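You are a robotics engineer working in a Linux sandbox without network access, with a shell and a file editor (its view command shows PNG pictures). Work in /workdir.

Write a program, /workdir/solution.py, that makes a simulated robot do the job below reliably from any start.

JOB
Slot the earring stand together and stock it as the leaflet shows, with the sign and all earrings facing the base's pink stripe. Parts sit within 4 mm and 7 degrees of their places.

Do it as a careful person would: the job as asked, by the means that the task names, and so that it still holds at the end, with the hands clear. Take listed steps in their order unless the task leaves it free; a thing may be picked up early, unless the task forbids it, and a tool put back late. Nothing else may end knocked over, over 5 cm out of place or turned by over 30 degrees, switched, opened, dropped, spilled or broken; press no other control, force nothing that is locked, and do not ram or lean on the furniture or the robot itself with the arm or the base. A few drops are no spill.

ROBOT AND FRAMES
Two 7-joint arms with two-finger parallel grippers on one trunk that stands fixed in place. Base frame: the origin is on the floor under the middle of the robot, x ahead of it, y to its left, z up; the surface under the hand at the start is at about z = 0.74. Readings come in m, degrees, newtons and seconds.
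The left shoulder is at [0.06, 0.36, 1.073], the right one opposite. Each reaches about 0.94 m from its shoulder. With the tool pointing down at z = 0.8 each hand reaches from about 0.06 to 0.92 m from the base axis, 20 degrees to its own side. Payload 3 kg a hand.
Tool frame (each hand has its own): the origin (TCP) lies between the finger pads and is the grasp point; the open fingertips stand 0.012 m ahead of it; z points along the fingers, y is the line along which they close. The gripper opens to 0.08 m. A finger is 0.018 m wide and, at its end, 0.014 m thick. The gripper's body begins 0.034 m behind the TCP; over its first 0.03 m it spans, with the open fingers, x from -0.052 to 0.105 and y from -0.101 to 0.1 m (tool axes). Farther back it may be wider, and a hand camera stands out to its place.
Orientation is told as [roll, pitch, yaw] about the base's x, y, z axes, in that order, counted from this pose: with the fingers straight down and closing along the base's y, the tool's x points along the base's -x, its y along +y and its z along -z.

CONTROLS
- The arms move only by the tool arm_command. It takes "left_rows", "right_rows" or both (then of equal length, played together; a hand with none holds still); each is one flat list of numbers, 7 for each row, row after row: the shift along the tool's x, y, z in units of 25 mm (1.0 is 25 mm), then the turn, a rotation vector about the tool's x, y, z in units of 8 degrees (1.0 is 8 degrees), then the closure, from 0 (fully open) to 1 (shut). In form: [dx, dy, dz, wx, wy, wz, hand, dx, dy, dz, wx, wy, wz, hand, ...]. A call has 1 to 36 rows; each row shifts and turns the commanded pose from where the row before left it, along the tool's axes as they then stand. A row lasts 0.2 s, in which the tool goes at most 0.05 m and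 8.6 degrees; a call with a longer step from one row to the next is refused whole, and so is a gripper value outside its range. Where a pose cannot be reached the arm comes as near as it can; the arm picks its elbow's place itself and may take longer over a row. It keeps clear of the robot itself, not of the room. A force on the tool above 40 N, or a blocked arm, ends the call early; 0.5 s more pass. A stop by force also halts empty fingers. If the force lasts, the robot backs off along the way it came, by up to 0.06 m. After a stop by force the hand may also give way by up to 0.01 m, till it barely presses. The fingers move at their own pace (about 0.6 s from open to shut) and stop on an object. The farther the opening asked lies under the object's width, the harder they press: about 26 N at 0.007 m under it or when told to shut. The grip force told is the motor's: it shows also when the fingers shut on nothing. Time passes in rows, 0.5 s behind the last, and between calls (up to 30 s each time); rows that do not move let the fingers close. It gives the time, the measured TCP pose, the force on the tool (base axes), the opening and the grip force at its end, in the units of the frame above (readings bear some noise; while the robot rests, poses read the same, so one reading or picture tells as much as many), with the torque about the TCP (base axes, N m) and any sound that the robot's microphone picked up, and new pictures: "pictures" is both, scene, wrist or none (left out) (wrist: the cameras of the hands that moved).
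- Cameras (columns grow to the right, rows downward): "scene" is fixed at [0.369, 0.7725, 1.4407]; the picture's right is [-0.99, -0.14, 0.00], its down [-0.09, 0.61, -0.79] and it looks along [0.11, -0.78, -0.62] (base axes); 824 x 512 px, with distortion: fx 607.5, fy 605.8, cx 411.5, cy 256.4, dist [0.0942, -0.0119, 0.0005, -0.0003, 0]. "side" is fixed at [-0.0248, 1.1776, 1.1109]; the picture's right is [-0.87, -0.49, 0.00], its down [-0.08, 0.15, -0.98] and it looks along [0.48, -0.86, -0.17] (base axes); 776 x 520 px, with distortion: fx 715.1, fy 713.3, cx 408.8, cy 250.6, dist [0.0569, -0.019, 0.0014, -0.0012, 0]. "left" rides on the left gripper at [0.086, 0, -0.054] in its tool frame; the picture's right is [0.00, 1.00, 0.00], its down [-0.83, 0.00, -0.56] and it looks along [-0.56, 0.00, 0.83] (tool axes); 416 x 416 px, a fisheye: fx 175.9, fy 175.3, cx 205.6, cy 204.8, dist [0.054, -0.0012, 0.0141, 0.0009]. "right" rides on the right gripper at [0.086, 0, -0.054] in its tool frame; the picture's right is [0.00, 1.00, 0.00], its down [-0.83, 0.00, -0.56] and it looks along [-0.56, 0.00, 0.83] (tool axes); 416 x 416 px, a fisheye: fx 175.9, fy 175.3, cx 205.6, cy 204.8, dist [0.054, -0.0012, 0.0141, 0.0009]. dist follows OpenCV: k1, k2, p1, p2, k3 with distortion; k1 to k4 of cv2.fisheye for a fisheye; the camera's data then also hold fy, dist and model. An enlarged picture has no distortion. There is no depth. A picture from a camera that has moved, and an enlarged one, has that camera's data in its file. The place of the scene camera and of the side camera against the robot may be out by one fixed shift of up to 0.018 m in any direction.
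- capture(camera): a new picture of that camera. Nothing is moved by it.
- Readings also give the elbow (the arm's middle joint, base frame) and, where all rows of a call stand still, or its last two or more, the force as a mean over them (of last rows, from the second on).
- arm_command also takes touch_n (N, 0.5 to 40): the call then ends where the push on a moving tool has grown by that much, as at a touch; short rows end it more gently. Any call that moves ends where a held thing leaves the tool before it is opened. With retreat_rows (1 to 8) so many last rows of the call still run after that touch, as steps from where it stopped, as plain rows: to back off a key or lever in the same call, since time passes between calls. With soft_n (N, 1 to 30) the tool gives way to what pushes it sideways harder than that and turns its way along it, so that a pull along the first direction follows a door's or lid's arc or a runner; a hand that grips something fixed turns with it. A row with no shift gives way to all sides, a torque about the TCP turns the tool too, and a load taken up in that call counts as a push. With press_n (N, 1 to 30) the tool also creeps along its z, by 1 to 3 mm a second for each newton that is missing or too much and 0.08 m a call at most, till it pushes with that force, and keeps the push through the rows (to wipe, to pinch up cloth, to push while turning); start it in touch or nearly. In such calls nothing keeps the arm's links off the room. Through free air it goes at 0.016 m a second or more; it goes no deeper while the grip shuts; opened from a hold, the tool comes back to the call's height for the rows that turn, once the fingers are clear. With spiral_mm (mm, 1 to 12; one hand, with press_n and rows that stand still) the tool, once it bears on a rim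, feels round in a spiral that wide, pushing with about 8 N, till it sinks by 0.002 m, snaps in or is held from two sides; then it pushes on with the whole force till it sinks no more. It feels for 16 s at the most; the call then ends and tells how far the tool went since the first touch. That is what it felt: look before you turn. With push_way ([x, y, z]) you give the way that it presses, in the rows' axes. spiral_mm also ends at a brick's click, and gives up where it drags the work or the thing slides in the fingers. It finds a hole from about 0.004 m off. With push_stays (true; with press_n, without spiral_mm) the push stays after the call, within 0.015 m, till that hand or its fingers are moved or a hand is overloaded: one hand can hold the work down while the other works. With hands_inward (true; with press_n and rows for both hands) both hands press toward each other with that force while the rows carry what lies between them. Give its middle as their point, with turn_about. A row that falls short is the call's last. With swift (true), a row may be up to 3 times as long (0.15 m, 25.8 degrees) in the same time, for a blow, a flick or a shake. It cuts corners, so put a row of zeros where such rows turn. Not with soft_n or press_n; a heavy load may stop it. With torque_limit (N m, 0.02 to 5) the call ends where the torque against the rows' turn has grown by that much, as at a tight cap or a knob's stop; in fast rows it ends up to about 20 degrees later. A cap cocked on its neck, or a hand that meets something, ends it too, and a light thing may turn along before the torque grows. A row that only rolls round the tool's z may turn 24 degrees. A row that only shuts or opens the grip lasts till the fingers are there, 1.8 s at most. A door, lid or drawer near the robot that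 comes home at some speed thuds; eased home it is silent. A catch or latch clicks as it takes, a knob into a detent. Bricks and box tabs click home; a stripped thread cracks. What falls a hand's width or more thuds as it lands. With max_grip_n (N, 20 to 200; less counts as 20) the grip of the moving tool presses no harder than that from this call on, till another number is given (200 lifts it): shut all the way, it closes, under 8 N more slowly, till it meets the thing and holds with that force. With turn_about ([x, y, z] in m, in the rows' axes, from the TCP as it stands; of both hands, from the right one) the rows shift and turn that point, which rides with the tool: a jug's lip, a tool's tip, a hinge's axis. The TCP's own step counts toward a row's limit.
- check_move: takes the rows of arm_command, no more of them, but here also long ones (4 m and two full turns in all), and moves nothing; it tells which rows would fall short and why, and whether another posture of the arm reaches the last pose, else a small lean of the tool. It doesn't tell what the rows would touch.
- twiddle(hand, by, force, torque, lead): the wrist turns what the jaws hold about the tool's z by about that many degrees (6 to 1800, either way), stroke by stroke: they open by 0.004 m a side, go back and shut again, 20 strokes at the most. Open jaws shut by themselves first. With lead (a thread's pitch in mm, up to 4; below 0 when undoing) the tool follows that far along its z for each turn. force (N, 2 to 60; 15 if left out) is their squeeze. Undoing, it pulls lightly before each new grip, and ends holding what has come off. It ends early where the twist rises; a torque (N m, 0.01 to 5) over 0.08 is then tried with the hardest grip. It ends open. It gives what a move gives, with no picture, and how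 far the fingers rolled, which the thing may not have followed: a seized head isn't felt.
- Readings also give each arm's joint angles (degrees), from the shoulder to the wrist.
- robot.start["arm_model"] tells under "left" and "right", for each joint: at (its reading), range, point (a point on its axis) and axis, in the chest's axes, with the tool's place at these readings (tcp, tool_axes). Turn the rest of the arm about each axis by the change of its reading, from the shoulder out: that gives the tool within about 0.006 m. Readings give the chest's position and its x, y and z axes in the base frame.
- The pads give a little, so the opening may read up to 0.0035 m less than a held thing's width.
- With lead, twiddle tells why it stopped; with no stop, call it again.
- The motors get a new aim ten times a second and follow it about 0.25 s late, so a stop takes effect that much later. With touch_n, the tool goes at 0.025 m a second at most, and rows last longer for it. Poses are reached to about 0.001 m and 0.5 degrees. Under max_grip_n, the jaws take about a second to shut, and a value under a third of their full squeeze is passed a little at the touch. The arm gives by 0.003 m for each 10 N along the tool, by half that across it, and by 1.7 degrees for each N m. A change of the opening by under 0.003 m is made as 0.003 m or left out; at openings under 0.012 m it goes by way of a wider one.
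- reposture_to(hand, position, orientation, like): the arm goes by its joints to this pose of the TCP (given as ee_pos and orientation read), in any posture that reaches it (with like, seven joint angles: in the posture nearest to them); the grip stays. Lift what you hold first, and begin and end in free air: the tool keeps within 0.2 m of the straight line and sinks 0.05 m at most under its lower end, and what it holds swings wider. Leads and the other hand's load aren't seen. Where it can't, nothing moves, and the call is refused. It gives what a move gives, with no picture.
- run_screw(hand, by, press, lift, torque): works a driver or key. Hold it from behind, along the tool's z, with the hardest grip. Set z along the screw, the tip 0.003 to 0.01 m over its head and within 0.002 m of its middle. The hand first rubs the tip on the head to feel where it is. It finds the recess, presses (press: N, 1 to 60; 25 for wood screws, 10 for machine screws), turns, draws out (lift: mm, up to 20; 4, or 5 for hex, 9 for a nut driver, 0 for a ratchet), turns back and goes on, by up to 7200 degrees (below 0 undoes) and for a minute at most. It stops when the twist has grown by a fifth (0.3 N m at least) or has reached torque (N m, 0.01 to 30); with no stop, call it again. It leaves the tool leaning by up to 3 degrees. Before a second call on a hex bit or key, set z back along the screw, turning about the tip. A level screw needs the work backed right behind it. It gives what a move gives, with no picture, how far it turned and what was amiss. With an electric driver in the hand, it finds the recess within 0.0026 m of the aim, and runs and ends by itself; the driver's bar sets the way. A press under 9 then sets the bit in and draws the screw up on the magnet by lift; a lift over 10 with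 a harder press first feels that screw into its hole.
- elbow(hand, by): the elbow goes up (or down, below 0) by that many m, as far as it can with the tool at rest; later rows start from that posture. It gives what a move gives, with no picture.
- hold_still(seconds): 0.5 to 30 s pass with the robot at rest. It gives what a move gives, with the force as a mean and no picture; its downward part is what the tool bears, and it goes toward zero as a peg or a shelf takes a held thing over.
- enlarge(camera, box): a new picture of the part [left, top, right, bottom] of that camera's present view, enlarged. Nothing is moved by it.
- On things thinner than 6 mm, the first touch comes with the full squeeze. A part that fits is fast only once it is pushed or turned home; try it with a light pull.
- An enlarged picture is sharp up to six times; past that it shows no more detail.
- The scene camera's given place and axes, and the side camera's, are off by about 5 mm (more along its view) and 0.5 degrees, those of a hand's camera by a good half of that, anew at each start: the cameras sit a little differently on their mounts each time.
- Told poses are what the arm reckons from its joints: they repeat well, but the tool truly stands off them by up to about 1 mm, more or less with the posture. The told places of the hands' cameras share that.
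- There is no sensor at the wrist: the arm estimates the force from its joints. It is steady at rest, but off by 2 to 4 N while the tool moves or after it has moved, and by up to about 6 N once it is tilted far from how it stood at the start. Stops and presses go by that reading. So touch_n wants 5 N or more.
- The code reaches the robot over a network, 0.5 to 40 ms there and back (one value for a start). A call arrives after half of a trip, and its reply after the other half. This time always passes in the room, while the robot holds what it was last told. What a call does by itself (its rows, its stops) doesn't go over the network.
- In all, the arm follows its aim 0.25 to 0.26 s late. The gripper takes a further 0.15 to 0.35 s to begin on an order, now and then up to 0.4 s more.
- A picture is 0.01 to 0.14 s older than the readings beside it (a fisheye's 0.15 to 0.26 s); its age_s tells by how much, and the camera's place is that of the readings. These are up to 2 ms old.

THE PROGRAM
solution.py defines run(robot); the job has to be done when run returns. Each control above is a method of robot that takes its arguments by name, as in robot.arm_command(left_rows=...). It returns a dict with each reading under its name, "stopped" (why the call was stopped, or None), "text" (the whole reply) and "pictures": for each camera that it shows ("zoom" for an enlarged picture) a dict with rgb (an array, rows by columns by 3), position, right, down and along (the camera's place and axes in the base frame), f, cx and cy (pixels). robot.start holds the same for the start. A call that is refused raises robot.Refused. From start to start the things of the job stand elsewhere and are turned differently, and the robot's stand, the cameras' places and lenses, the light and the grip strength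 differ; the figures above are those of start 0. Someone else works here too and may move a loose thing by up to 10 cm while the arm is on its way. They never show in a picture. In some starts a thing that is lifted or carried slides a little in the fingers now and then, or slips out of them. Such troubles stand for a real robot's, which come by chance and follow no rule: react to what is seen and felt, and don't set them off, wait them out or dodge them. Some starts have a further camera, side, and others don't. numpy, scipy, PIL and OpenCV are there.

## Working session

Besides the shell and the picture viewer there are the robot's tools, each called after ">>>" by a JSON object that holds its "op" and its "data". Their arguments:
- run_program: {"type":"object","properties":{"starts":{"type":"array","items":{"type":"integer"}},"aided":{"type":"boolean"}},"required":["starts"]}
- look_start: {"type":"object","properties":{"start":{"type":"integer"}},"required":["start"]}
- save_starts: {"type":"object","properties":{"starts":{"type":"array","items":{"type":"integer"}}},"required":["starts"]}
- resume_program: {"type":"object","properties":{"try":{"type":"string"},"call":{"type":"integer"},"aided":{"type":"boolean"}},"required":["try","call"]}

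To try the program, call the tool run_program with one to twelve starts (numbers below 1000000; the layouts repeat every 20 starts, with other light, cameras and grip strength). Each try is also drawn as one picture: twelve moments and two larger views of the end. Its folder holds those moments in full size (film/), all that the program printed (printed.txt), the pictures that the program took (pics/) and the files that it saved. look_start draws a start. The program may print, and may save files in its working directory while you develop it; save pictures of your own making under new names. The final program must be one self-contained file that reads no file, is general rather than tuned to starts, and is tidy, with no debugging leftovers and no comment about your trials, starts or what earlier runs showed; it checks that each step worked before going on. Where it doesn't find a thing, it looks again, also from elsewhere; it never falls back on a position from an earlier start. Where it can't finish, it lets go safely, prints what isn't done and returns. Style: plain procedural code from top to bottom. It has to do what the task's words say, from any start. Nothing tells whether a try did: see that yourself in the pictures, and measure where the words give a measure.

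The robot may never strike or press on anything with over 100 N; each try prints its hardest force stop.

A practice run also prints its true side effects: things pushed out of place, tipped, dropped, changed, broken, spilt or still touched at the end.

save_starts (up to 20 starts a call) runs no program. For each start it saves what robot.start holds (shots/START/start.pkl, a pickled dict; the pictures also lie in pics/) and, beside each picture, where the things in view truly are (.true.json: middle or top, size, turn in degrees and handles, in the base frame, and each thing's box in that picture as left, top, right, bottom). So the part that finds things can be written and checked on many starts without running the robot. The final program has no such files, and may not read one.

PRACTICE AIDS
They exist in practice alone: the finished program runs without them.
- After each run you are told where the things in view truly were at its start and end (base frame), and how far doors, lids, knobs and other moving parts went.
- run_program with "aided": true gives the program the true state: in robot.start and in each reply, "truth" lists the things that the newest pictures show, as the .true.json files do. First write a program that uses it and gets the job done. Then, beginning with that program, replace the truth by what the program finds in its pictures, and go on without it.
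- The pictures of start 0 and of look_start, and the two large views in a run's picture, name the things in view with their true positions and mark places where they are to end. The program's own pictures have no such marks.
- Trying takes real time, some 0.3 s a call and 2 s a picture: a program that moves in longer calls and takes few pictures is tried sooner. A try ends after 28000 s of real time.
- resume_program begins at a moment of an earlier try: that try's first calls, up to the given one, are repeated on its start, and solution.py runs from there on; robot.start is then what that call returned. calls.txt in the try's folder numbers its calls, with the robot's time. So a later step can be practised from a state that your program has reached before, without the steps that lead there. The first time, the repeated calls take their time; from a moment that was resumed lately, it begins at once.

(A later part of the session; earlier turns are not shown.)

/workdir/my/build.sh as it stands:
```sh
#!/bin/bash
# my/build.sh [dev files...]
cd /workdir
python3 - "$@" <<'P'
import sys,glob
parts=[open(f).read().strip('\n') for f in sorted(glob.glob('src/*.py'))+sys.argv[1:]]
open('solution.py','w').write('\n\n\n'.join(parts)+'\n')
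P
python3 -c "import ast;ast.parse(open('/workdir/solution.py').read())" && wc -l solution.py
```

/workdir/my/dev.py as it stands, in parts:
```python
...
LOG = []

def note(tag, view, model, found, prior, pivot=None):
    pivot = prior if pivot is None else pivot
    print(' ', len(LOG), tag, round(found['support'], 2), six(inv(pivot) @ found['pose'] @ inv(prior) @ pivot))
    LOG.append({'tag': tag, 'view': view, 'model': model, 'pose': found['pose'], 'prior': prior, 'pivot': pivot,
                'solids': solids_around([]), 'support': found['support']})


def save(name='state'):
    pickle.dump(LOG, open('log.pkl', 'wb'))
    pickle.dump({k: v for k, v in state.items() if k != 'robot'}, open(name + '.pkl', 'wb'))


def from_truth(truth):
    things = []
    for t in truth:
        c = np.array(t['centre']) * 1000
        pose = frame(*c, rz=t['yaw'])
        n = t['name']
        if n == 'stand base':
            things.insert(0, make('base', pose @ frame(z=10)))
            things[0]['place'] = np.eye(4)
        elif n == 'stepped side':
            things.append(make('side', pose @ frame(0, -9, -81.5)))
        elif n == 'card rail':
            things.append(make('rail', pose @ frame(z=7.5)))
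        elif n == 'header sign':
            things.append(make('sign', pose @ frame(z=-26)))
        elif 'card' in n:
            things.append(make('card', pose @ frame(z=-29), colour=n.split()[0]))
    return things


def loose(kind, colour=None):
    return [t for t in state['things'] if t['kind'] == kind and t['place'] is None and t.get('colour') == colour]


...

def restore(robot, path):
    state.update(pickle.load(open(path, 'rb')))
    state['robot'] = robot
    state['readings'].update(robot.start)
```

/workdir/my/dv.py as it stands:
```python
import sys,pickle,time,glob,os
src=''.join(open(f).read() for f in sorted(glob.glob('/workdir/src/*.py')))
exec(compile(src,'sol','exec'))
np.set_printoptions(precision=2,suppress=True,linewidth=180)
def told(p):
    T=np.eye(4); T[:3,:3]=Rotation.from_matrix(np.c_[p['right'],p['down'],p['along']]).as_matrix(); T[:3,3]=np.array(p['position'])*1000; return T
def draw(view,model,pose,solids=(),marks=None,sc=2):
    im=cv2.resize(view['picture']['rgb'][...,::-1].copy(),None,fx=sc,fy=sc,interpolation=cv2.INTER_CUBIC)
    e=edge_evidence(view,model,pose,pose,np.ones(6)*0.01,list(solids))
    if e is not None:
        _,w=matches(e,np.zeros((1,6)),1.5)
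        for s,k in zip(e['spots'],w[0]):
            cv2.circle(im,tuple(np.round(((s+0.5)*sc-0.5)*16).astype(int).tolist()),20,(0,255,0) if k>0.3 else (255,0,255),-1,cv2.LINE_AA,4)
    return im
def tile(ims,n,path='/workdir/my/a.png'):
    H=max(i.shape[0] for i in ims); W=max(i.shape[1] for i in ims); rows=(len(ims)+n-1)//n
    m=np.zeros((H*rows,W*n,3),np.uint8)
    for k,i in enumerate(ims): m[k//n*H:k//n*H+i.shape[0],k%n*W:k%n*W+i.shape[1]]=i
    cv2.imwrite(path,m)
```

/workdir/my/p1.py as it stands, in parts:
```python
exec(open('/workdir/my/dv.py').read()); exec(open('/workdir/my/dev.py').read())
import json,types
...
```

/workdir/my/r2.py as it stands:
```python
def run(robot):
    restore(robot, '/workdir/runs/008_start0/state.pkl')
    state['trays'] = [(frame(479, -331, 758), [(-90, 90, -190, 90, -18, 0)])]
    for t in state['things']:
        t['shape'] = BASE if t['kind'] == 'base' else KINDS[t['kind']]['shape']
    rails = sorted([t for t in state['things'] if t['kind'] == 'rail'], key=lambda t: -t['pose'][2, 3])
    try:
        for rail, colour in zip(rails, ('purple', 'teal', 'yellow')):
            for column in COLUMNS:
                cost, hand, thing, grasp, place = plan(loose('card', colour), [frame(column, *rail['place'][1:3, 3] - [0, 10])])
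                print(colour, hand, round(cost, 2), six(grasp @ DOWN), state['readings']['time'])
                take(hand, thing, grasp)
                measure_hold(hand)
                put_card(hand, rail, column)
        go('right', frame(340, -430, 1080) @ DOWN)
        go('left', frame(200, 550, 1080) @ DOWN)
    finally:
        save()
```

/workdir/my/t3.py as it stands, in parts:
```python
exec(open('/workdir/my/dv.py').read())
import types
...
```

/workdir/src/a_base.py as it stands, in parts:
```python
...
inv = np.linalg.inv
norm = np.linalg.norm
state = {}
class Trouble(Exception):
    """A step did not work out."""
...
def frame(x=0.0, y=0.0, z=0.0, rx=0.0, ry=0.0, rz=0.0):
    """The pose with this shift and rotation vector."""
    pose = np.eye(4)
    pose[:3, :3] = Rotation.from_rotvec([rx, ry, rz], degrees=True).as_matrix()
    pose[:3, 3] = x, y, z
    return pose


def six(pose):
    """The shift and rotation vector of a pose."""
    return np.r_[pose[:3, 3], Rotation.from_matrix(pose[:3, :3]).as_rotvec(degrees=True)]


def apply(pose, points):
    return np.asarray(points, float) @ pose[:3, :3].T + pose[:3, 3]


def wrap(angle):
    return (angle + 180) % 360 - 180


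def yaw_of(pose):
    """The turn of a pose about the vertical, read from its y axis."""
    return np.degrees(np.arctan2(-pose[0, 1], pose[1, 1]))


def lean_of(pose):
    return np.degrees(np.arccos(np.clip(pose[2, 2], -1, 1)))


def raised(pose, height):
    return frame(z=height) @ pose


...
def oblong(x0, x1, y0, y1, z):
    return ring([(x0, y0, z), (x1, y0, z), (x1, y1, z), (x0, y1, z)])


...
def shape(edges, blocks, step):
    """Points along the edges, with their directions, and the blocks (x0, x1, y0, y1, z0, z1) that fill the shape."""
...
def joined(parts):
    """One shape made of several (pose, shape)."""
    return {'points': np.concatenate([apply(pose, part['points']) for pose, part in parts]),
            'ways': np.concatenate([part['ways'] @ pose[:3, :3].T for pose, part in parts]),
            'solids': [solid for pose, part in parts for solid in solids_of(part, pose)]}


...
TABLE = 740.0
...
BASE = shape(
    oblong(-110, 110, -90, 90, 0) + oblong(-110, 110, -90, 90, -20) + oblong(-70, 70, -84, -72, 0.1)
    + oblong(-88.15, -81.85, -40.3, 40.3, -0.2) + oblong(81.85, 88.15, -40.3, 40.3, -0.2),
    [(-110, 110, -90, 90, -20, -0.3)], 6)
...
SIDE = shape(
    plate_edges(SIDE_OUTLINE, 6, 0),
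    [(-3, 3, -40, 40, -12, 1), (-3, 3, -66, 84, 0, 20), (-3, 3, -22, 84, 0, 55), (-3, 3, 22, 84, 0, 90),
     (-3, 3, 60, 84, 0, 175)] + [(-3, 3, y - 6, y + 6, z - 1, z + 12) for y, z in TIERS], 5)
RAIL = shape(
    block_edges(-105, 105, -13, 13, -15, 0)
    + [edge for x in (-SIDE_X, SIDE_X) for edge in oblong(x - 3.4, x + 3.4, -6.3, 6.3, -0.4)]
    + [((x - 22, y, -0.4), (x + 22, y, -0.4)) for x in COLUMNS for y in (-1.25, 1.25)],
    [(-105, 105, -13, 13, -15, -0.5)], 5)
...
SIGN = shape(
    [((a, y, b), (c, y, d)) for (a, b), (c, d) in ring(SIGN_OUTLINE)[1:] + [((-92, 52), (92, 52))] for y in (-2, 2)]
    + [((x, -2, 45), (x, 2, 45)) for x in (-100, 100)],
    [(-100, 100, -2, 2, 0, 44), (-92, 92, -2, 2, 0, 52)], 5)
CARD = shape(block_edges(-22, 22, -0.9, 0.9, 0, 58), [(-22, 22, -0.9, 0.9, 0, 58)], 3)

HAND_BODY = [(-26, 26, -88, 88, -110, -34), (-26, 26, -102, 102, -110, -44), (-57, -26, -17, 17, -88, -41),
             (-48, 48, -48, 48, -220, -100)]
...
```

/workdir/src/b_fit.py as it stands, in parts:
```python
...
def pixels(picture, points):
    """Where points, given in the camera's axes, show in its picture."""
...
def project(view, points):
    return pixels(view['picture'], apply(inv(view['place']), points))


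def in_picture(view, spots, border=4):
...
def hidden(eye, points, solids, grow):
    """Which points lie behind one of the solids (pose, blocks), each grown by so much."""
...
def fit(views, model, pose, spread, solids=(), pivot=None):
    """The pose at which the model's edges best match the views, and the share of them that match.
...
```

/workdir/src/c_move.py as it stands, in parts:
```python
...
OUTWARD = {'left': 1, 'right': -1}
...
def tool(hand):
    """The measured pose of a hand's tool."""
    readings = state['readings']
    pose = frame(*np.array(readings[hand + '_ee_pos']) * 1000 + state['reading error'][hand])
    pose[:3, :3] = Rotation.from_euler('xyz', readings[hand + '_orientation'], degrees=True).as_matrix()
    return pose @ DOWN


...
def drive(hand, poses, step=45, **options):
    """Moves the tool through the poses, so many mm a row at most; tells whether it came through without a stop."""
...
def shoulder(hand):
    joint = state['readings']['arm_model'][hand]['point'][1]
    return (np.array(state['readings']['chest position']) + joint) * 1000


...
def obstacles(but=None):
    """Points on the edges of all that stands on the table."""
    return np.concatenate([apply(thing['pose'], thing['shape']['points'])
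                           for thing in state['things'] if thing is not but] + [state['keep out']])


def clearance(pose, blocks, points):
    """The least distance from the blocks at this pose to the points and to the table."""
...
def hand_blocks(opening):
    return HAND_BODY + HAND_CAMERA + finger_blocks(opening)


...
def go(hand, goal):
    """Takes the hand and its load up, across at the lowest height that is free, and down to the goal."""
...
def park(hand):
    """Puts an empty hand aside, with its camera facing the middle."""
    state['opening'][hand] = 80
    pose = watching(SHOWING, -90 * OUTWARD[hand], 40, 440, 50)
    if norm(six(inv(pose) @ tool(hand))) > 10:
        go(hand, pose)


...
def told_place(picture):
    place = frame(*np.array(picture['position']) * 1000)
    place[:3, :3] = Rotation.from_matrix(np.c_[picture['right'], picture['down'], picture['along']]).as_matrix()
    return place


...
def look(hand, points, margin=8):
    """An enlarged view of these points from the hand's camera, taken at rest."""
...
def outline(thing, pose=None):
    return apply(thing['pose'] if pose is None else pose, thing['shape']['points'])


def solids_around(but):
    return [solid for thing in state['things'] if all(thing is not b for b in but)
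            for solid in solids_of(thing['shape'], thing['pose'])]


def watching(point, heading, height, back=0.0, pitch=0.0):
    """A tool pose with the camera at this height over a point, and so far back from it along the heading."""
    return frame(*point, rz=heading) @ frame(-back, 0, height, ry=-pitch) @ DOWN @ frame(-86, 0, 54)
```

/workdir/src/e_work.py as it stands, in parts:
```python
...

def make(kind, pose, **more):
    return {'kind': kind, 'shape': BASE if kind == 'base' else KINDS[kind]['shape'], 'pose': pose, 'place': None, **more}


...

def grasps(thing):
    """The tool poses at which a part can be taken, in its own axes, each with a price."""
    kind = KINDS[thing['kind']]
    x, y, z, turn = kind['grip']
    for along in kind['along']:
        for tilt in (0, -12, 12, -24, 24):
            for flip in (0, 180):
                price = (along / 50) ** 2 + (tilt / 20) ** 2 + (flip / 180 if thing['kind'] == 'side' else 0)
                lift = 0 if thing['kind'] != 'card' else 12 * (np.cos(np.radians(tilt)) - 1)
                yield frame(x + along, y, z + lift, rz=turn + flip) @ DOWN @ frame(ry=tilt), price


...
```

```bash
cd /workdir && python - <<'EOF'
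s=open('src/a_base.py').read()
s=s.replace('''HAND_BODY = [''','''CARD_NESTS = [frame(x, y, -10) for y in (-50, 0, 50) for x in (-55, 0, 55)]
SIDE_NESTS = [frame(107), frame(157)]
CARD_TRAY = shape(oblong(-92, 179, -98, 91, 0), [(-92, 179, -98, 91, -18, -0.3)], 6)
KIT = joined([(np.eye(4), CARD_TRAY)] + [(nest, CARD) for nest in CARD_NESTS] + [(nest, SIDE) for nest in SIDE_NESTS])
SIGN_TRAY = shape(oblong(-120, 120, -194, 26, 10), [(-120, 120, -194, 26, -4, 9.7)], 6)
SIGN_KIT = joined([(np.eye(4), SIGN_TRAY), (np.eye(4), SIGN)])

LEAFLET = joined([(frame(rx=-30), shape(
    [((-210, 0, z), (210, 0, z)) for z in (2, 97, 185, 274, 299)] + [((x, 0, 2), (x, 0, 299)) for x in (-210, 210)],
    [(-210, 210, 0.5, 2, 2, 299)], 10))])

HAND_BODY = [''',1)
open('src/a_base.py','w').write(s)
EOF
cat > src/b_search.py <<'EOF'
def edge_field(views, xs, ys, level):
    """The edges that the views show on a level plane, with their doubled direction in two channels."""
    grid = np.stack(np.meshgrid(xs, ys, [level]), -1)[:, :, 0]
    field, count = 0, 0
    for view in views:
        spots = project(view, grid).astype(np.float32)
        image = cv2.GaussianBlur(view['picture']['rgb'].astype(np.float32), (0, 0), 0.7)
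        along_y, along_x = np.gradient(cv2.remap(image, spots[..., 0], spots[..., 1], cv2.INTER_LINEAR), axis=(0, 1))
        slope, inside = ((along_x + 1j * along_y) ** 2).sum(2), in_picture(view, spots)
        field, count = field + inside * slope / (abs(slope) + 10 ** 2), count + inside
    field = field / np.maximum(count, 1)
    return cv2.GaussianBlur(np.dstack([field.real, field.imag]).astype(np.float32), (0, 0), 1)


def search(views, model, height, area, count):
    """Upright poses of the model, at this height within an area (x0, x1, y0, y1), that best match the views."""
    cell = 2.5
    points, ways = model['points'], model['ways']
    used = (abs(ways[:, 2]) < 0.1) & ~hidden(np.array([0, -2000.0, 5000]), points, model['solids'], -0.03)
    points, ways = points[used], ways[used, 0] + 1j * ways[used, 1]
    half = int(norm(points[:, :2], axis=1).max() / cell) + 1
    xs, ys = (np.arange(low - half * cell, high + half * cell, cell) for low, high in np.reshape(area, (2, 2)))
    levels = np.round(points[:, 2] / 2) * 2
    fields = {level: edge_field(views, xs, ys, height + level) for level in set(levels) if (levels == level).mean() > 0.06}
    peaks = []
    for yaw in np.arange(-180, 180, 2.5):
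        turn, score = np.exp(1j * np.radians(yaw)), 0
        for level, field in fields.items():
            spots = (points[:, 0] + 1j * points[:, 1])[levels == level] * turn / cell + half * (1 + 1j)
            stencil = np.zeros((2 * half + 1, 2 * half + 1), np.complex64)
            np.add.at(stencil, (np.round(spots.imag).astype(int), np.round(spots.real).astype(int)),
                      -(ways[levels == level] * turn) ** 2)
            score = score + cv2.matchTemplate(field, np.dstack([stencil.real, stencil.imag]), cv2.TM_CCORR)
        rows, columns = np.nonzero((score == cv2.dilate(score, np.ones((9, 9)))) & (score > 0.6 * score.max()))
        peaks += [(score[j, i], xs[i + half], ys[j + half], yaw) for j, i in zip(rows, columns)]
    best = []
    for score, x, y, yaw in sorted(peaks, reverse=True):
        if all(np.hypot(x - a, y - b) + 2 * abs(wrap(yaw - c)) > 20 for a, b, c in best):
            best.append((x, y, yaw))
            SCORES.append(score / len(points))
            if len(best) == count:
                break
    return [frame(x, y, height, rz=yaw) for x, y, yaw in best]
EOF
cat > my/s1.py <<'EOF'
exec(open('my/dv.py').read()); exec(open('my/dev.py').read())
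for s in map(int,sys.argv[2:]):
    L = pickle.load(open(f'runs/012_start{s}/log.pkl','rb'))
    th=from_truth(L[11]['truth'])
    V=[l['view'] for l in L[:8]]
    cards=[t for t in th if t['kind']=='card']
    c=np.mean([t['pose'][:3,3] for t in cards],0); yaw=np.mean([yaw_of(t['pose']) for t in cards])
    T={'base':[th[0]['pose']],'kit':[frame(c[0],c[1],758,rz=yaw)],'sign':[t['pose'] for t in th if t['kind']=='sign'],'rail':[t['pose'] for t in th if t['kind']=='rail'],'leaf':[frame(rz=-90)]}
    for name,model,h,n,VV in (('base',BASE,760,3,V),('kit',KIT,758,3,V),('sign',SIGN_KIT,744,3,V),('rail',RAIL,769,10,V),('leaf',LEAFLET,740,2,V+[L[8]['view']])):
        if name not in sys.argv[1]: continue
        SCORES=[]; t0=time.time()
        R=search(VV,model,h,(250,950,-550,500),n)
        out=[]
        for p,sc in zip(R,SCORES):
            f=fit(VV,model,p,(4,4,2,0.5,0.5,2) if name!='rail' else (4,4,4,2,3,2))
            d=min([six(inv(t)@frame(*p[:3,3],rz=k)@frame(*-p[:3,3])@f['pose']) for t in T[name] for k in ((0,180) if name=='rail' else (0,))],key=lambda d:norm(d))
            out.append('%.2f/%.2f(%.0f %.0f %.0f)'%(sc,f['support'],*d[[0,1,5]]))
        print(s,name,'%.1fs'%(time.time()-t0),' '.join(out))
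EOF
python my/s1.py base,kit,sign,rail,leaf 22 33 31
```

```text
22 base 3.0s 0.61/0.60(2 0 0) 0.49/0.52(-4 -2 180) 0.44/0.48(23 -0 0)
22 kit 4.9s 0.30/0.54(-3 -2 -0) 0.26/0.28(-527 111 180) 0.26/0.24(-517 86 179)
22 sign 3.5s 0.63/0.70(3 -0 -0) 0.47/0.55(2 -170 180) 0.45/0.38(17 38 -8)
22 rail 3.9s 0.64/0.74(4 1 0) 0.62/0.82(1 1 -0) 0.62/0.81(-4 -0 -0) 0.59/0.82(6 2 -0) 0.58/0.80(-1 -0 0) 0.56/0.81(-4 -1 -0) 0.56/0.49(-4 25 -0) 0.54/0.44(-6 26 1) 0.50/0.39(296 -66 8) 0.50/0.49(1 27 0)
22 leaf 9.0s 0.50/0.60(-219 591 -180) 0.50/0.61(-258 591 -180)
33 base 3.1s 0.69/0.77(-2 3 0) 0.59/0.63(-2 3 -180) 0.48/0.58(-26 3 0)
33 kit 5.4s 0.37/0.67(-3 -2 -0) 0.27/0.49(-3 -2 -180) 0.24/0.42(-58 -2 0)
33 sign 3.8s 0.50/0.65(-3 1 -1) 0.46/0.47(373 -238 -105) 0.44/0.40(328 -134 -15)
33 rail 4.3s 0.65/0.71(-2 2 -1) 0.62/0.68(-6 11 1) 0.58/0.71(7 5 1) 0.57/0.71(-1 -3 -1) 0.54/0.69(-2 -7 2) 0.52/0.48(-294 79 65) 0.51/0.39(-5 -17 -7) 0.51/0.47(-7 -17 2) 0.51/0.50(-5 -31 1) 0.51/0.36(-181 154 -20)
33 leaf 9.2s 0.34/0.20(-388 590 176) 0.33/0.33(-498 596 180)
31 base 3.1s 0.66/0.81(-4 -2 -0) 0.65/0.73(-4 -2 180) 0.47/0.60(-0 5 180)
31 kit 5.9s 0.37/0.65(-2 1 -0) 0.28/0.47(-2 0 180) 0.24/0.29(-478 -44 -173)
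31 sign 4.1s 0.62/0.72(5 0 -1) 0.53/0.56(4 -90 180) 0.51/0.53(5 67 -1)
31 rail 4.2s 0.71/0.81(4 1 -1) 0.68/0.81(-3 -2 -1) 0.64/0.81(3 3 -1) 0.61/0.81(-5 -1 -1) 0.57/0.49(4 13 -1) 0.56/0.87(-8 -3 -1) 0.56/0.41(5 9 -6) 0.54/0.54(-21 17 1) 0.53/0.37(3 -13 -7) 0.52/0.88(-3 -1 -1)
31 leaf 9.6s 0.39/0.45(-140 581 -178) 0.38/0.44(-168 580 -178)
```

```bash
cd /workdir && python - <<'EOF'
s=open('src/b_search.py').read()
s=s.replace('''def search(views, model, height, area, count):
    """Upright poses of the model, at this height within an area (x0, x1, y0, y1), that best match the views."""''','''def search(views, model, height, area, yaws, count):
    """The level poses at this height, in an area (x0, x1, y0, y1) and a range of yaws, that suit the views best."""''')
s=s.replace("np.arange(-180, 180, 2.5)","np.arange(*yaws, 2.5)").replace("            SCORES.append(score / len(points))\n","")
s+='''

def colours_at(views, points):
    """The colour of each point, as a mean over the views that show it."""
    total, count = 1e-3, 1e-3
    for view in views:
        spots = project(view, points).astype(np.float32)
        inside = in_picture(view, spots)[:, None]
        total = total + inside * cv2.remap(view['picture']['rgb'], spots[:, :1], spots[:, 1:], cv2.INTER_LINEAR)[:, 0]
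        count = count + inside
    return total / count


def pinkness(views, points):
    red, green, blue = np.median(colours_at(views, points), axis=0)
    return min(red, blue) / green
'''
open('src/b_search.py','w').write(s)

s=open('src/c_move.py').read()
s=s.replace('''    return np.concatenate([apply(thing['pose'], thing['shape']['points'])
                           for thing in state['things'] if thing is not but] + [state['keep out']])''','''    return np.concatenate([outline(thing) for thing in state['things'] if thing is not but] + [np.zeros((0, 3))])''')
open('src/c_move.py','w').write(s)
EOF
rm src/d_tmp.py
cat > src/d_find.py <<'EOF'
# ---------------------------------------------------------------- finding the things

WORKTOP = (250, 850, -560, 480)
VANTAGES = ((200, 230), (290, 330), (260, 190))
COLOURS = ('purple', 'teal', 'yellow')
STRIPE = np.array([(x, -78, 0) for x in range(-60, 61, 10)])
RAIL_TOP = np.array([(x, y, 0) for x in range(-75, 76, 15) for y in (-7, 7)])
CARD_FACE = np.array([(x, -0.9, z) for x in (-12, -6, 0, 6, 12) for z in (46, 50)])


def make(kind, model, on=None, place=None):
    """A thing on the table, which may sit at a place on another thing."""
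    thing = {'kind': kind, 'shape': model, 'pose': None, 'on': on, 'place': place, 'colour': None}
    if on is not None:
        thing['pose'] = on['pose'] @ place
    return thing


def stand():
    return state['things'][0]


def parts_on(holder):
    return [thing for thing in state['things'] if thing['on'] is holder]


def loose(kind):
    return [thing for thing in state['things'] if thing['kind'] == kind and thing['on'] is not stand()]


def whole(holder):
    """The shape of a thing with all that sits on it."""
    return joined([(np.eye(4), holder['shape'])] + [(part['place'], part['shape']) for part in parts_on(holder)])


def relocate(holder, pose):
    holder['pose'] = pose
    for part in parts_on(holder):
        part['pose'] = pose @ part['place']


def levelled(pose, height):
    return frame(*pose[:2, 3], height, rz=yaw_of(pose))


def corners(area, height):
    return np.array([(x, y, height) for x in area[:2] for y in area[2:]], float)


def overlook(vantage, pitch=0):
    """Takes both hands high over the table's near edge."""
    for hand in sorted(OTHER, key=lambda hand: state['held'][hand] is None):
        go(hand, watching((vantage[0], vantage[1] * OUTWARD[hand], TABLE), 0, 410, 0, pitch))


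def wide_views():
    return [look(hand, corners((300, 800, y * OUTWARD[hand] - 150, y * OUTWARD[hand] + 150), TABLE), margin=0)
            for hand in OTHER for y in (60, 380)]


def recognise(views, model, height, area, yaws=(-180, 180)):
    """Where the views show the model standing at this height."""
    fits = [fit(views, model, pose, (6, 4, 2, 0.3, 0.3, 2)) for pose in search(views, model, height, area, yaws, 3)]
    best = max(fits, key=lambda found: found['support'] - 0.05 * [f is found for f in fits].index(True))
    note('recognise', views, model, best)
    if best['support'] < 0.3:
        raise Trouble('a thing was not found')
    return levelled(best['pose'], height)


def find_fixtures(vantage):
    """Finds the base, the two trays with the parts that stand in them, and the leaflet."""
    state['things'] = [thing for thing in state['things'] if thing['kind'] == 'leaflet']
    leaflet, base = make('leaflet', LEAFLET), make('base', BASE)
    card_tray, sign_tray = make('card tray', CARD_TRAY), make('sign tray', SIGN_TRAY)
    overlook(vantage, pitch=30)
    views = [look(hand, np.r_[corners((550, 850, -100, 520), TABLE), [(900, 200, 1020)]], margin=0) for hand in OTHER]
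    leaflet['pose'] = recognise(views, LEAFLET, TABLE, (450, 1000, -100, 500), (-135, -45))
    overlook(vantage)
    views = wide_views()
    pose = recognise(views, BASE, TABLE + 20, WORKTOP)
    base['pose'] = max((pose, pose @ frame(rz=180)), key=lambda pose: pinkness(views, apply(pose, STRIPE)))
    card_tray['pose'] = recognise(views, KIT, TABLE + 18, WORKTOP)
    sign_tray['pose'] = recognise(views, SIGN_KIT, TABLE + 4, WORKTOP)
    state['things'] = [base, card_tray, sign_tray, leaflet, make('sign', SIGN, sign_tray, np.eye(4))]
    state['things'] += [make('side', SIDE, card_tray, nest) for nest in SIDE_NESTS]
    state['things'] += [make('card', CARD, card_tray, nest) for nest in CARD_NESTS]


def calibrate(hand):
    """Finds how the hand's camera sits on its mount from four views of the base."""
    base, marks = stand(), []
    park(OTHER[hand])
    x, y, _ = base['pose'][:3, 3] - shoulder(hand)
    middle = np.degrees(np.arctan2(y, x)) - 25 * OUTWARD[hand]
    for turn, height, back, aside in ((0, 240, 140, 80), (0, 240, 140, -80), (70, 190, 80, 0), (-70, 190, 80, 0)):
        pose = watching(base['pose'][:3, 3], middle + turn * OUTWARD[hand], height, back) @ frame(y=aside)
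        while clearance(pose, hand_blocks(80), obstacles()) < 25:
            pose = raised(pose, 15)
        go(hand, pose)
        view = look(hand, outline(base))
        found = fit([view], BASE, base['pose'], (4, 4, 2.5, 0.4, 0.4, 1.2), solids_around([base]))
        note('cal', [view], BASE, found, base['pose'])
        if found['support'] < 0.5:
            raise Trouble('the base is not where it was')
        base['pose'] = levelled(found['pose'], TABLE + 20)
        marks += found['marks']

    def misses(values):
        pose = base['pose'] @ frame(*values[6:9], rz=values[9])
        return np.concatenate([((pixels(view['picture'], apply(inv(view['place'] @ frame(*values[:6])) @ pose, points))
                                 - spots) * normals).sum(1) for view, points, spots, normals in marks] + [values[8:9] * 3])

    result = least_squares(misses, np.zeros(10), loss='soft_l1', f_scale=0.4)
    values = result.x
    print('K', hand, values, np.median(abs(result.fun)), np.percentile(abs(result.fun), 90))
    state['lens error'][hand] = state['lens error'][hand] @ frame(*values[:6])
    base['pose'] = base['pose'] @ frame(*values[6:8], rz=values[9])


def refine(holder, margin=10):
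    """Corrects the pose of a tray or of the leaflet from close views of both hands, and returns these."""
    model = whole(holder)
    views = [look(hand, apply(holder['pose'], model['points']), margin) for hand in OTHER]
    found = fit(views, model, holder['pose'], (4, 4, 1, 0.1, 0.1, 1.5), solids_around([holder] + parts_on(holder)))
    note('refine', views, model, found, holder['pose'])
    if found['support'] < 0.4:
        raise Trouble('the %s was not found' % holder['kind'])
    relocate(holder, levelled(found['pose'], holder['pose'][2, 3]))
    return views


def read_colours(views):
    """Sorts the cards into three of each colour."""
    cards = loose('card')
    red, green, blue = np.log([np.median(colours_at(views, apply(card['pose'], CARD_FACE)), axis=0) + 5 for card in cards]).T
    marks = np.array([blue - green, green - red, (red + green) / 2 - blue])
    print(np.sort(marks)[:, 5:7].ravel())
    for colour, mark in zip(COLOURS, marks):
        for index in np.argsort(mark)[-3:]:
            cards[index]['colour'] = colour
    if any(card['colour'] is None for card in cards):
        raise Trouble('the colours of the cards are not clear')


def find_rails():
    """Finds the rails that are not on the stand yet, on their tray or around it."""
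    missing = 3 - sum(part['kind'] == 'rail' for part in parts_on(stand()))
    state['things'] = [thing for thing in state['things'] if thing['kind'] != 'rail' or thing['on'] is stand()]
    x, y, _ = apply(state['things'][2]['pose'], (0, -110, 0))
    area = (x - 180, x + 130, y - 160, y + 160)
    views = [look(hand, corners(np.add(area, (-20, 20, -50, 50)), TABLE + 25), margin=0) for hand in OTHER]
    fits = [fit(views, RAIL, pose, (4, 4, 4, 3, 2.5, 2), solids_around([]))
            for pose in search(views, RAIL, TABLE + 25, area, (-180, 0), 10)]
    white = [np.percentile(colours_at(views, apply(found['pose'], RAIL_TOP)).min(1), 20) for found in fits]
    for found, shade in sorted(zip(fits, white), key=lambda pair: -pair[0]['support'] * pair[1]):
        note('rail? %.2f' % (shade / max(white)), views, RAIL, found)
        rails = loose('rail')
        if len(rails) < missing and found['support'] > 0.5 and shade > 0.8 * max(white) and all(
                clearance(found['pose'], [(-100, 100, -9, 9, -12, 5)], outline(rail)) > 0 for rail in rails):
            state['things'].append({**make('rail', RAIL), 'pose': found['pose']})
    if len(loose('rail')) < missing:
        raise Trouble('a rail was not found')


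def from_any_vantage(step):
    """Tries a step of looking from one vantage point after another."""
    for vantage in VANTAGES[:-1]:
        try:
            return step(vantage)
        except Trouble as trouble:
            print('again:', trouble)
            continue
    return step(VANTAGES[-1])


def survey(vantage):
    find_fixtures(vantage)
    for hand in OTHER:
        calibrate(hand)
    _, card_tray, sign_tray, leaflet = state['things'][:4]
    overlook(vantage)
    read_colours(refine(card_tray))
    refine(sign_tray)
    find_rails()
    overlook(vantage, pitch=30)
    refine(leaflet)


def begin(robot):
    start = robot.start
    state.update({'robot': robot, 'readings': dict(start), 'things': [], 'rested': None})
    state['reading error'] = {hand: np.zeros(3) for hand in OTHER}
    state['aim'] = {hand: tool(hand) for hand in OTHER}
    state['opening'] = {hand: 80 for hand in OTHER}
    state['held'] = {hand: None for hand in OTHER}
    state['lens'] = {hand: start['pictures'][hand] for hand in OTHER}
    state['lens error'] = {hand: np.eye(4) for hand in OTHER}
    state['mount'] = {hand: inv(tool(hand)) @ told_place(state['lens'][hand]) for hand in OTHER}
    for hand in OTHER:
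        state['mount'][hand][:3, 3] = 86, 0, -54
        drive(hand, [raised(tool(hand), max(1096 - tool(hand)[2, 3], 0))])
EOF
python - <<'EOF'
s=open('/workdir/src/e_work.py').read()
a=s.index("def make(kind, pose"); b=s.index("def grasps(thing)")
s=s[:a]+s[b:]
open('/workdir/src/e_work.py','w').write(s)
s=open('/workdir/my/dev.py').read()
a=s.index("def note("); b=s.index("def save(")
s=s[:a]+'''def note(tag, views, model, found, prior=None, pivot=None):
    pivot = prior if pivot is None else pivot
    change = np.r_[found['pose'][:3, 3], yaw_of(found['pose'])] if prior is None else six(inv(pivot) @ found['pose'] @ inv(prior) @ pivot)
    print(' ', len(LOG), tag, round(found['support'], 2), change)
    LOG.append({'tag': tag, 'views': views, 'model': model, 'pose': found['pose'], 'prior': prior, 'pivot': pivot,
                'solids': solids_around([]), 'support': found['support']})


'''+s[b:]
a=s.index("def from_truth("); b=s.index("def restore(")
s=s[:a]+'''def from_truth(truth):
    things = []
    for t in truth:
        pose = frame(*np.array(t['centre']) * 1000, rz=t['yaw'])
        n = t['name']
        for name, kind, model, off in (('stand base', 'base', BASE, frame(z=10)), ('stepped side', 'side', SIDE, frame(0, -9, -81.5)),
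                                       ('card rail', 'rail', RAIL, frame(z=7.5)), ('header sign', 'sign', SIGN, frame(z=-26)),
                                       ('display card', 'card', CARD, frame(z=-29))):
            if name in n:
                things.append({**make(kind, model), 'pose': pose @ off, 'colour': n.split()[0] if kind == 'card' else None, 'tilt': t['tilt']})
    return things


def compare(truth):
    for t in from_truth(truth):
        m = min([x for x in state['things'] if x['kind'] == t['kind']], key=lambda x: norm(x['pose'][:3, 3] - t['pose'][:3, 3]))
        d = np.r_[apply(inv(t['pose']), m['pose'][:3, 3]), wrap(yaw_of(m['pose']) - yaw_of(t['pose'])), lean_of(m['pose']), t['tilt']]
        if t['kind'] == 'rail':
            d[3] = (d[3] + 90) % 180 - 90
        print('CMP', t['kind'], d, 'BADCOLOUR' if m['colour'] != t['colour'] else '')


'''+s[b:]
open('/workdir/my/dev.py','w').write(s)
EOF
cat > my/r4.py <<'EOF'
def run(robot):
    begin(robot)
    try:
        from_any_vantage(survey)
        compare(robot.start['truth'])
        print('leaflet in sign frame', six(inv(state['things'][2]['pose']) @ state['things'][3]['pose']), state['readings']['time'])
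    finally:
        save()
EOF
cat > my/show.py <<'EOF'
exec(open('/workdir/my/dv.py').read())
run=glob.glob('/workdir/runs/'+sys.argv[1].replace(':','_start').zfill(3)+('' if ':' in sys.argv[1] else '_*'))[0]
L=pickle.load(open(run+'/log.pkl','rb'))
n=int(sys.argv[2]); sc=float(sys.argv[3]); ims=[]
for a in sys.argv[4:]:
    l=L[int(a.rstrip('r'))]
    for v in l['views']:
        if a.endswith('r') or l.get('model') is None: im=cv2.resize(v['picture']['rgb'][...,::-1].copy(),None,fx=sc,fy=sc,interpolation=cv2.INTER_CUBIC)
        else: im=draw(v,l['model'],l['pose'],sc=sc)
        cv2.putText(im,a+' '+l['tag']+' %.2f'%l.get('support',0),(4,14),0,0.5,(0,255,255),1); ims.append(im)
tile(ims,n)
EOF
my/build.sh my/dev.py my/r4.py
```

```text
1022 solution.py
```

>>> {"op": "run_program", "data": {"starts": [22,33], "aided": true}}

```text
start 22: the program ran to its end; ended at 101 s after 67 calls; force stops 0; side effects: none; picture: runs/013_start22/film.png
truly, at the start (base frame, m): stand base middle [0.402, -0.028, 0.75], turned -75.0 degrees; stepped side middle [0.464, -0.391, 0.839], turned -81.0 degrees; stepped side middle [0.473, -0.441, 0.839], turned -81.0 degrees; teal display card middle [0.38, -0.241, 0.777], turned -81.0 degrees; purple display card middle [0.39, -0.295, 0.777], turned -81.0 degrees; yellow display card middle [0.399, -0.35, 0.777], turned -81.0 degrees; yellow display card middle [0.43, -0.233, 0.777], turned -81.0 degrees; teal display card middle [0.439, -0.287, 0.777], turned -81.0 degrees; purple display card middle [0.448, -0.341, 0.777], turned -81.0 degrees; purple display card middle [0.479, -0.225, 0.777], turned -81.0 degrees; yellow display card middle [0.488, -0.279, 0.777], turned -81.0 degrees; teal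 display card middle [0.497, -0.333, 0.777], turned -81.0 degrees; card rail middle [0.353, 0.261, 0.761], turned -82.0 degrees; card rail middle [0.407, 0.269, 0.761], turned -82.0 degrees; card rail middle [0.464, 0.251, 0.761], turned 99.0 degrees; header sign middle [0.516, 0.284, 0.77], turned -82.0 degrees
truly, at the end (base frame, m): stand base middle [0.402, -0.028, 0.75], turned -75.0 degrees; stepped side middle [0.464, -0.391, 0.839], turned -81.0 degrees; stepped side middle [0.473, -0.441, 0.839], turned -81.0 degrees; teal display card middle [0.38, -0.241, 0.777], turned -81.0 degrees; purple display card middle [0.39, -0.295, 0.777], turned -81.0 degrees; yellow display card middle [0.399, -0.35, 0.777], turned -81.0 degrees; yellow display card middle [0.43, -0.233, 0.777], turned -81.0 degrees; teal display card middle [0.439, -0.287, 0.777], turned -81.0 degrees; purple display card middle [0.448, -0.341, 0.777], turned -81.0 degrees; purple display card middle [0.479, -0.225, 0.777], turned -81.0 degrees; yellow display card middle [0.488, -0.279, 0.777], turned -81.0 degrees; teal display card middle [0.497, -0.333, 0.777], turned -81.0 degrees; card rail middle [0.353, 0.261, 0.761], turned -82.0 degrees; card rail middle [0.407, 0.269, 0.761], turned -82.0 degrees; card rail middle [0.464, 0.251, 0.761], turned 99.0 degrees; header sign middle [0.516, 0.284, 0.77], turned -82.0 degrees
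e 0.63 [ 435.76 -285.46  762.19  -80.92]
  3 recognise 0.79 [516.55 281.3  742.94 -82.2 ]
again: the hand met something on its way
  4 recognise 0.57 [580.67 263.77 748.44 -89.6 ]
  5 recognise 0.62 [403.07 -29.59 760.41 -74.69]
  6 recognise 0.64 [ 436.07 -285.31  762.57  -80.91]
  7 recognise 0.79 [516.68 281.32 743.1  -82.  ]
  8 cal 0.84 [-1.19 -2.77 -1.54 -0.32 -0.02 -0.02]
  9 cal 0.89 [ 0.02  0.26 -2.8  -0.25 -0.09  0.04]
  10 cal 0.95 [ 1.23  1.45 -1.83 -0.16 -0.29 -0.02]
  11 cal 0.96 [-3.84 -0.86 -2.09 -0.22  0.31 -0.01]
K left [ 1.09  0.89 -1.92  0.04  0.19  0.21  1.9   1.19  0.05 -0.05] 0.196976973223034 0.5446218497761897
  12 cal 0.83 [ 1.4  -1.78  4.86 -0.3   0.22 -0.09]
  13 cal 0.84 [-0.38 -0.04  5.95 -0.28  0.27  0.04]
  14 cal 0.86 [-2.9  -0.38  5.22 -0.04  0.33  0.02]
  15 cal 0.89 [ 3.98  3.5   5.26 -0.31 -0.1  -0.01]
K right [ 0.62 -0.64  6.06  0.04 -0.26 -0.3  -2.68 -1.02  0.01  0.1 ] 0.20058445116038678 0.5100138164558825
  16 refine 0.62 [ 2.07  2.22 -0.77 -0.32  0.04  0.03]
[-0.26 -0.09 -0.33 -0.05  0.29  0.73]
  17 refine 0.83 [-3.53 -0.04  0.39  0.12  0.27 -0.1 ]
  18 rail? 1.00 0.86 [464.55 251.08 768.67 -81.49]
  19 rail? 0.98 0.86 [407.58 269.39 768.67 -82.08]
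  20 rail? 0.98 0.86 [407.57 269.38 768.65 -82.08]
  21 rail? 0.89 0.92 [353.22 261.96 768.47 -82.07]
  22 rail? 0.92 0.5 [457.63 248.97 778.43 -76.73]
  23 rail? 0.56 0.37 [344.05 261.28 765.86 -88.34]
  24 rail? 0.37 0.48 [378.62 266.87 771.16 -82.17]
  25 rail? 0.48 0.35 [343.6  260.11 768.75 -75.78]
  26 rail? 0.30 0.54 [452.95 249.3  765.98 -83.76]
  27 rail? 0.31 0.47 [437.24 263.78 765.18 -81.  ]
  28 refine 0.66 [-3.72 10.69 -2.01  0.2   0.11 -0.43]
CMP base [-0.64  0.16  0.    0.32  0.    0.  ] 
CMP side [0.31 0.4  0.5  0.12 0.   0.  ] 
CMP side [-0.48 -0.56  0.5   0.12  0.    0.  ] 
CMP card [-0.29  0.56  0.    0.12  0.    2.  ] 
CMP card [-0.19 -0.75  0.    0.12  0.    2.  ] 
CMP card [-0.92 -0.92  0.    0.12  0.    2.  ] 
CMP card [-0.32 -0.08  0.    0.12  0.    2.  ] 
CMP card [-0.06 -0.4   0.    0.12  0.    2.  ] 
CMP card [ 0.2  -0.73  0.    0.12  0.    2.  ] 
CMP card [-0.19  0.27  0.    0.12  0.    2.  ] 
CMP card [ 0.07 -0.05  0.    0.12  0.    2.  ] 
CMP card [ 0.33 -0.37  0.    0.12  0.    2.  ] 
CMP rail [-0.92  0.35 -0.03 -0.07  3.54  0.  ] 
CMP rail [-0.3   0.63  0.17 -0.08  3.74  0.  ] 
CMP rail [-0.01 -0.55  0.17 -0.49  3.66  0.  ] 
CMP sign [-0.78  0.26  0.   -0.09  0.    0.  ] 
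leaflet in sign frame [27.43 72.11 -4.    0.    0.   -7.93] 101.2

start 33: the program ran to its end; ended at 83 s after 59 calls; force stops 0; side effects: none; picture: runs/013_start33/film.png
truly, at the start (base frame, m): stand base middle [0.514, -0.08, 0.75], turned -4.0 degrees; stepped side middle [0.589, -0.437, 0.839], turned -90.0 degrees; stepped side middle [0.589, -0.487, 0.839], turned -90.0 degrees; teal display card middle [0.531, -0.275, 0.777], turned -90.0 degrees; purple display card middle [0.531, -0.33, 0.777], turned -90.0 degrees; yellow display card middle [0.531, -0.385, 0.777], turned -90.0 degrees; yellow display card middle [0.581, -0.275, 0.777], turned -90.0 degrees; teal display card middle [0.581, -0.33, 0.777], turned -90.0 degrees; purple display card middle [0.581, -0.385, 0.777], turned -90.0 degrees; purple display card middle [0.631, -0.275, 0.777], turned -90.0 degrees; yellow display card middle [0.631, -0.33, 0.777], turned -90.0 degrees; teal display card middle [0.631, -0.385, 0.777], turned -90.0 degrees; card rail middle [0.471, 0.154, 0.759], turned 111.0 degrees; card rail middle [0.553, 0.216, 0.761], turned -79.0 degrees; card rail middle [0.627, 0.208, 0.761], turned -74.0 degrees; header sign middle [0.662, 0.236, 0.77], turned -79.0 degrees
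truly, at the end (base frame, m): stand base middle [0.514, -0.08, 0.75], turned -4.0 degrees; stepped side middle [0.589, -0.437, 0.839], turned -90.0 degrees; stepped side middle [0.589, -0.487, 0.839], turned -90.0 degrees; teal display card middle [0.531, -0.275, 0.777], turned -90.0 degrees; purple display card middle [0.531, -0.33, 0.777], turned -90.0 degrees; yellow display card middle [0.531, -0.385, 0.777], turned -90.0 degrees; yellow display card middle [0.581, -0.275, 0.777], turned -90.0 degrees; teal display card middle [0.581, -0.33, 0.777], turned -90.0 degrees; purple display card middle [0.581, -0.385, 0.777], turned -90.0 degrees; purple display card middle [0.631, -0.275, 0.777], turned -90.0 degrees; yellow display card middle [0.631, -0.33, 0.777], turned -90.0 degrees; teal display card middle [0.631, -0.385, 0.777], turned -90.0 degrees; card rail middle [0.471, 0.154, 0.759], turned 111.0 degrees; card rail middle [0.553, 0.216, 0.761], turned -79.0 degrees; card rail middle [0.627, 0.208, 0.761], turned -74.0 degrees; header sign middle [0.662, 0.236, 0.77], turned -79.0 degrees
  0 recognise 0.2 [ 638.76  484.35  741.33 -127.  ]
again: a thing was not found
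  1 recognise 0.67 [ 801.38  199.5   736.78 -108.84]
  2 recognise 0.71 [512.19 -75.66 758.21  -3.66]
  3 recognise 0.65 [ 578.9  -326.48  756.98  -89.98]
  4 recognise 0.68 [661.64 239.21 744.02 -79.38]
  5 cal 0.89 [ 3.36 -4.38 -2.13  0.03 -0.26 -0.05]
  6 cal 0.89 [ 0.09 -0.22 -1.64  0.07 -0.4   0.18]
  7 cal 0.93 [ 0.11  2.19 -1.81  0.21 -0.05 -0.13]
  8 cal 0.95 [-2.17 -2.22 -1.91 -0.21 -0.18  0.02]
K left [ 0.14  0.25 -2.36  0.13 -0.16 -0.21  0.67  1.45  0.    0.07] 0.1225576719774161 0.39304475080441237
  9 cal 0.91 [-2.33  0.11 -0.67 -0.28  0.02 -0.04]
  10 cal 0.88 [-0.26 -0.43 -0.25 -0.31  0.12  0.05]
  11 cal 0.92 [ 2.33  2.53 -0.    0.15  0.38 -0.03]
  12 cal 0.94 [-0.63 -5.27 -0.02 -0.32 -0.37  0.  ]
K right [-2.54 -0.07  0.42 -0.27 -0.05  0.11  1.34  2.65 -0.   -0.12] 0.15411258995843974 0.4327945247217607
  13 refine 0.65 [ 3.    3.85 -0.65  0.03  0.21 -0.2 ]
[-0.22  0.01 -0.36  0.07  0.22  1.01]
  14 refine 0.76 [ 1.34 -0.4  -0.    0.12  0.06  0.15]
  15 rail? 1.00 0.95 [553.24 216.91 769.08 -79.22]
  16 rail? 1.00 0.95 [553.23 216.9  769.09 -79.21]
  17 rail? 1.00 0.91 [553.97 217.07 768.19 -79.68]
  18 rail? 0.96 0.95 [468.52 154.71 765.01 -67.45]
  19 rail? 0.96 0.93 [468.41 154.65 765.94 -67.66]
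  20 rail? 0.98 0.88 [627.35 208.54 768.95 -73.49]
  21 rail? 0.98 0.83 [627.29 208.51 768.99 -73.49]
  22 rail? 0.98 0.82 [627.35 208.55 769.   -73.55]
  23 rail? 0.29 0.52 [544.53 214.19 763.48 -85.32]
  24 rail? 0.31 0.41 [616.84 205.69 768.57 -73.31]
  25 refine 0.68 [  8.15 -11.44   0.92  -0.16   0.07   0.91]
CMP base [0.4  0.63 0.   0.32 0.   0.  ] 
CMP side [-0.53  2.4   0.5  -0.19  0.    0.  ] 
CMP side [-0.53  2.24  0.5  -0.19  0.    0.  ] 
CMP card [-0.69  1.93  0.   -0.19  0.    2.  ] 
CMP card [-0.69  1.75  0.   -0.19  0.    2.  ] 
CMP card [-0.69  1.57  0.   -0.19  0.    2.  ] 
CMP card [-0.53  1.93  0.   -0.19  0.    2.  ] 
CMP card [-0.53  1.75  0.   -0.19  0.    2.  ] 
CMP card [-0.53  1.57  0.   -0.19  0.    2.  ] 
CMP card [-0.36  1.93  0.   -0.19  0.    2.  ] 
CMP card [-0.36  1.75  0.   -0.19  0.    2.  ] 
CMP card [-0.36  1.57  0.   -0.19  0.    2.  ] 
CMP rail [ 1.56  2.06 -1.49  1.55 21.01 22.  ] 
CMP rail [-0.84  0.41  0.58 -0.22  0.66  0.  ] 
CMP rail [-0.42  0.49  0.45  0.51  1.24  0.  ] 
CMP sign [-1.88 -0.15  0.   -0.22  0.    0.  ] 
leaflet in sign frame [ 65.24 116.29  -4.     0.     0.   -28.71] 82.5
```

```bash
cd /workdir && sed -n 10,22p runs/013_start22/calls.txt | cut -c1-330; python my/show.py 013:33 4 1.2 0 1 25 18
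```

```text
10 13.6 s hold_still
11 13.6 s enlarge
12 13.6 s enlarge
13 13.6 s enlarge
14 13.6 s enlarge
15 28.3 s arm_command
16 30.0 s arm_command
17 32.9 s arm_command
18 33.9 s hold_still
19 33.9 s enlarge
20 33.9 s enlarge
21 36.9 s arm_command
22 38.2 s arm_command
```

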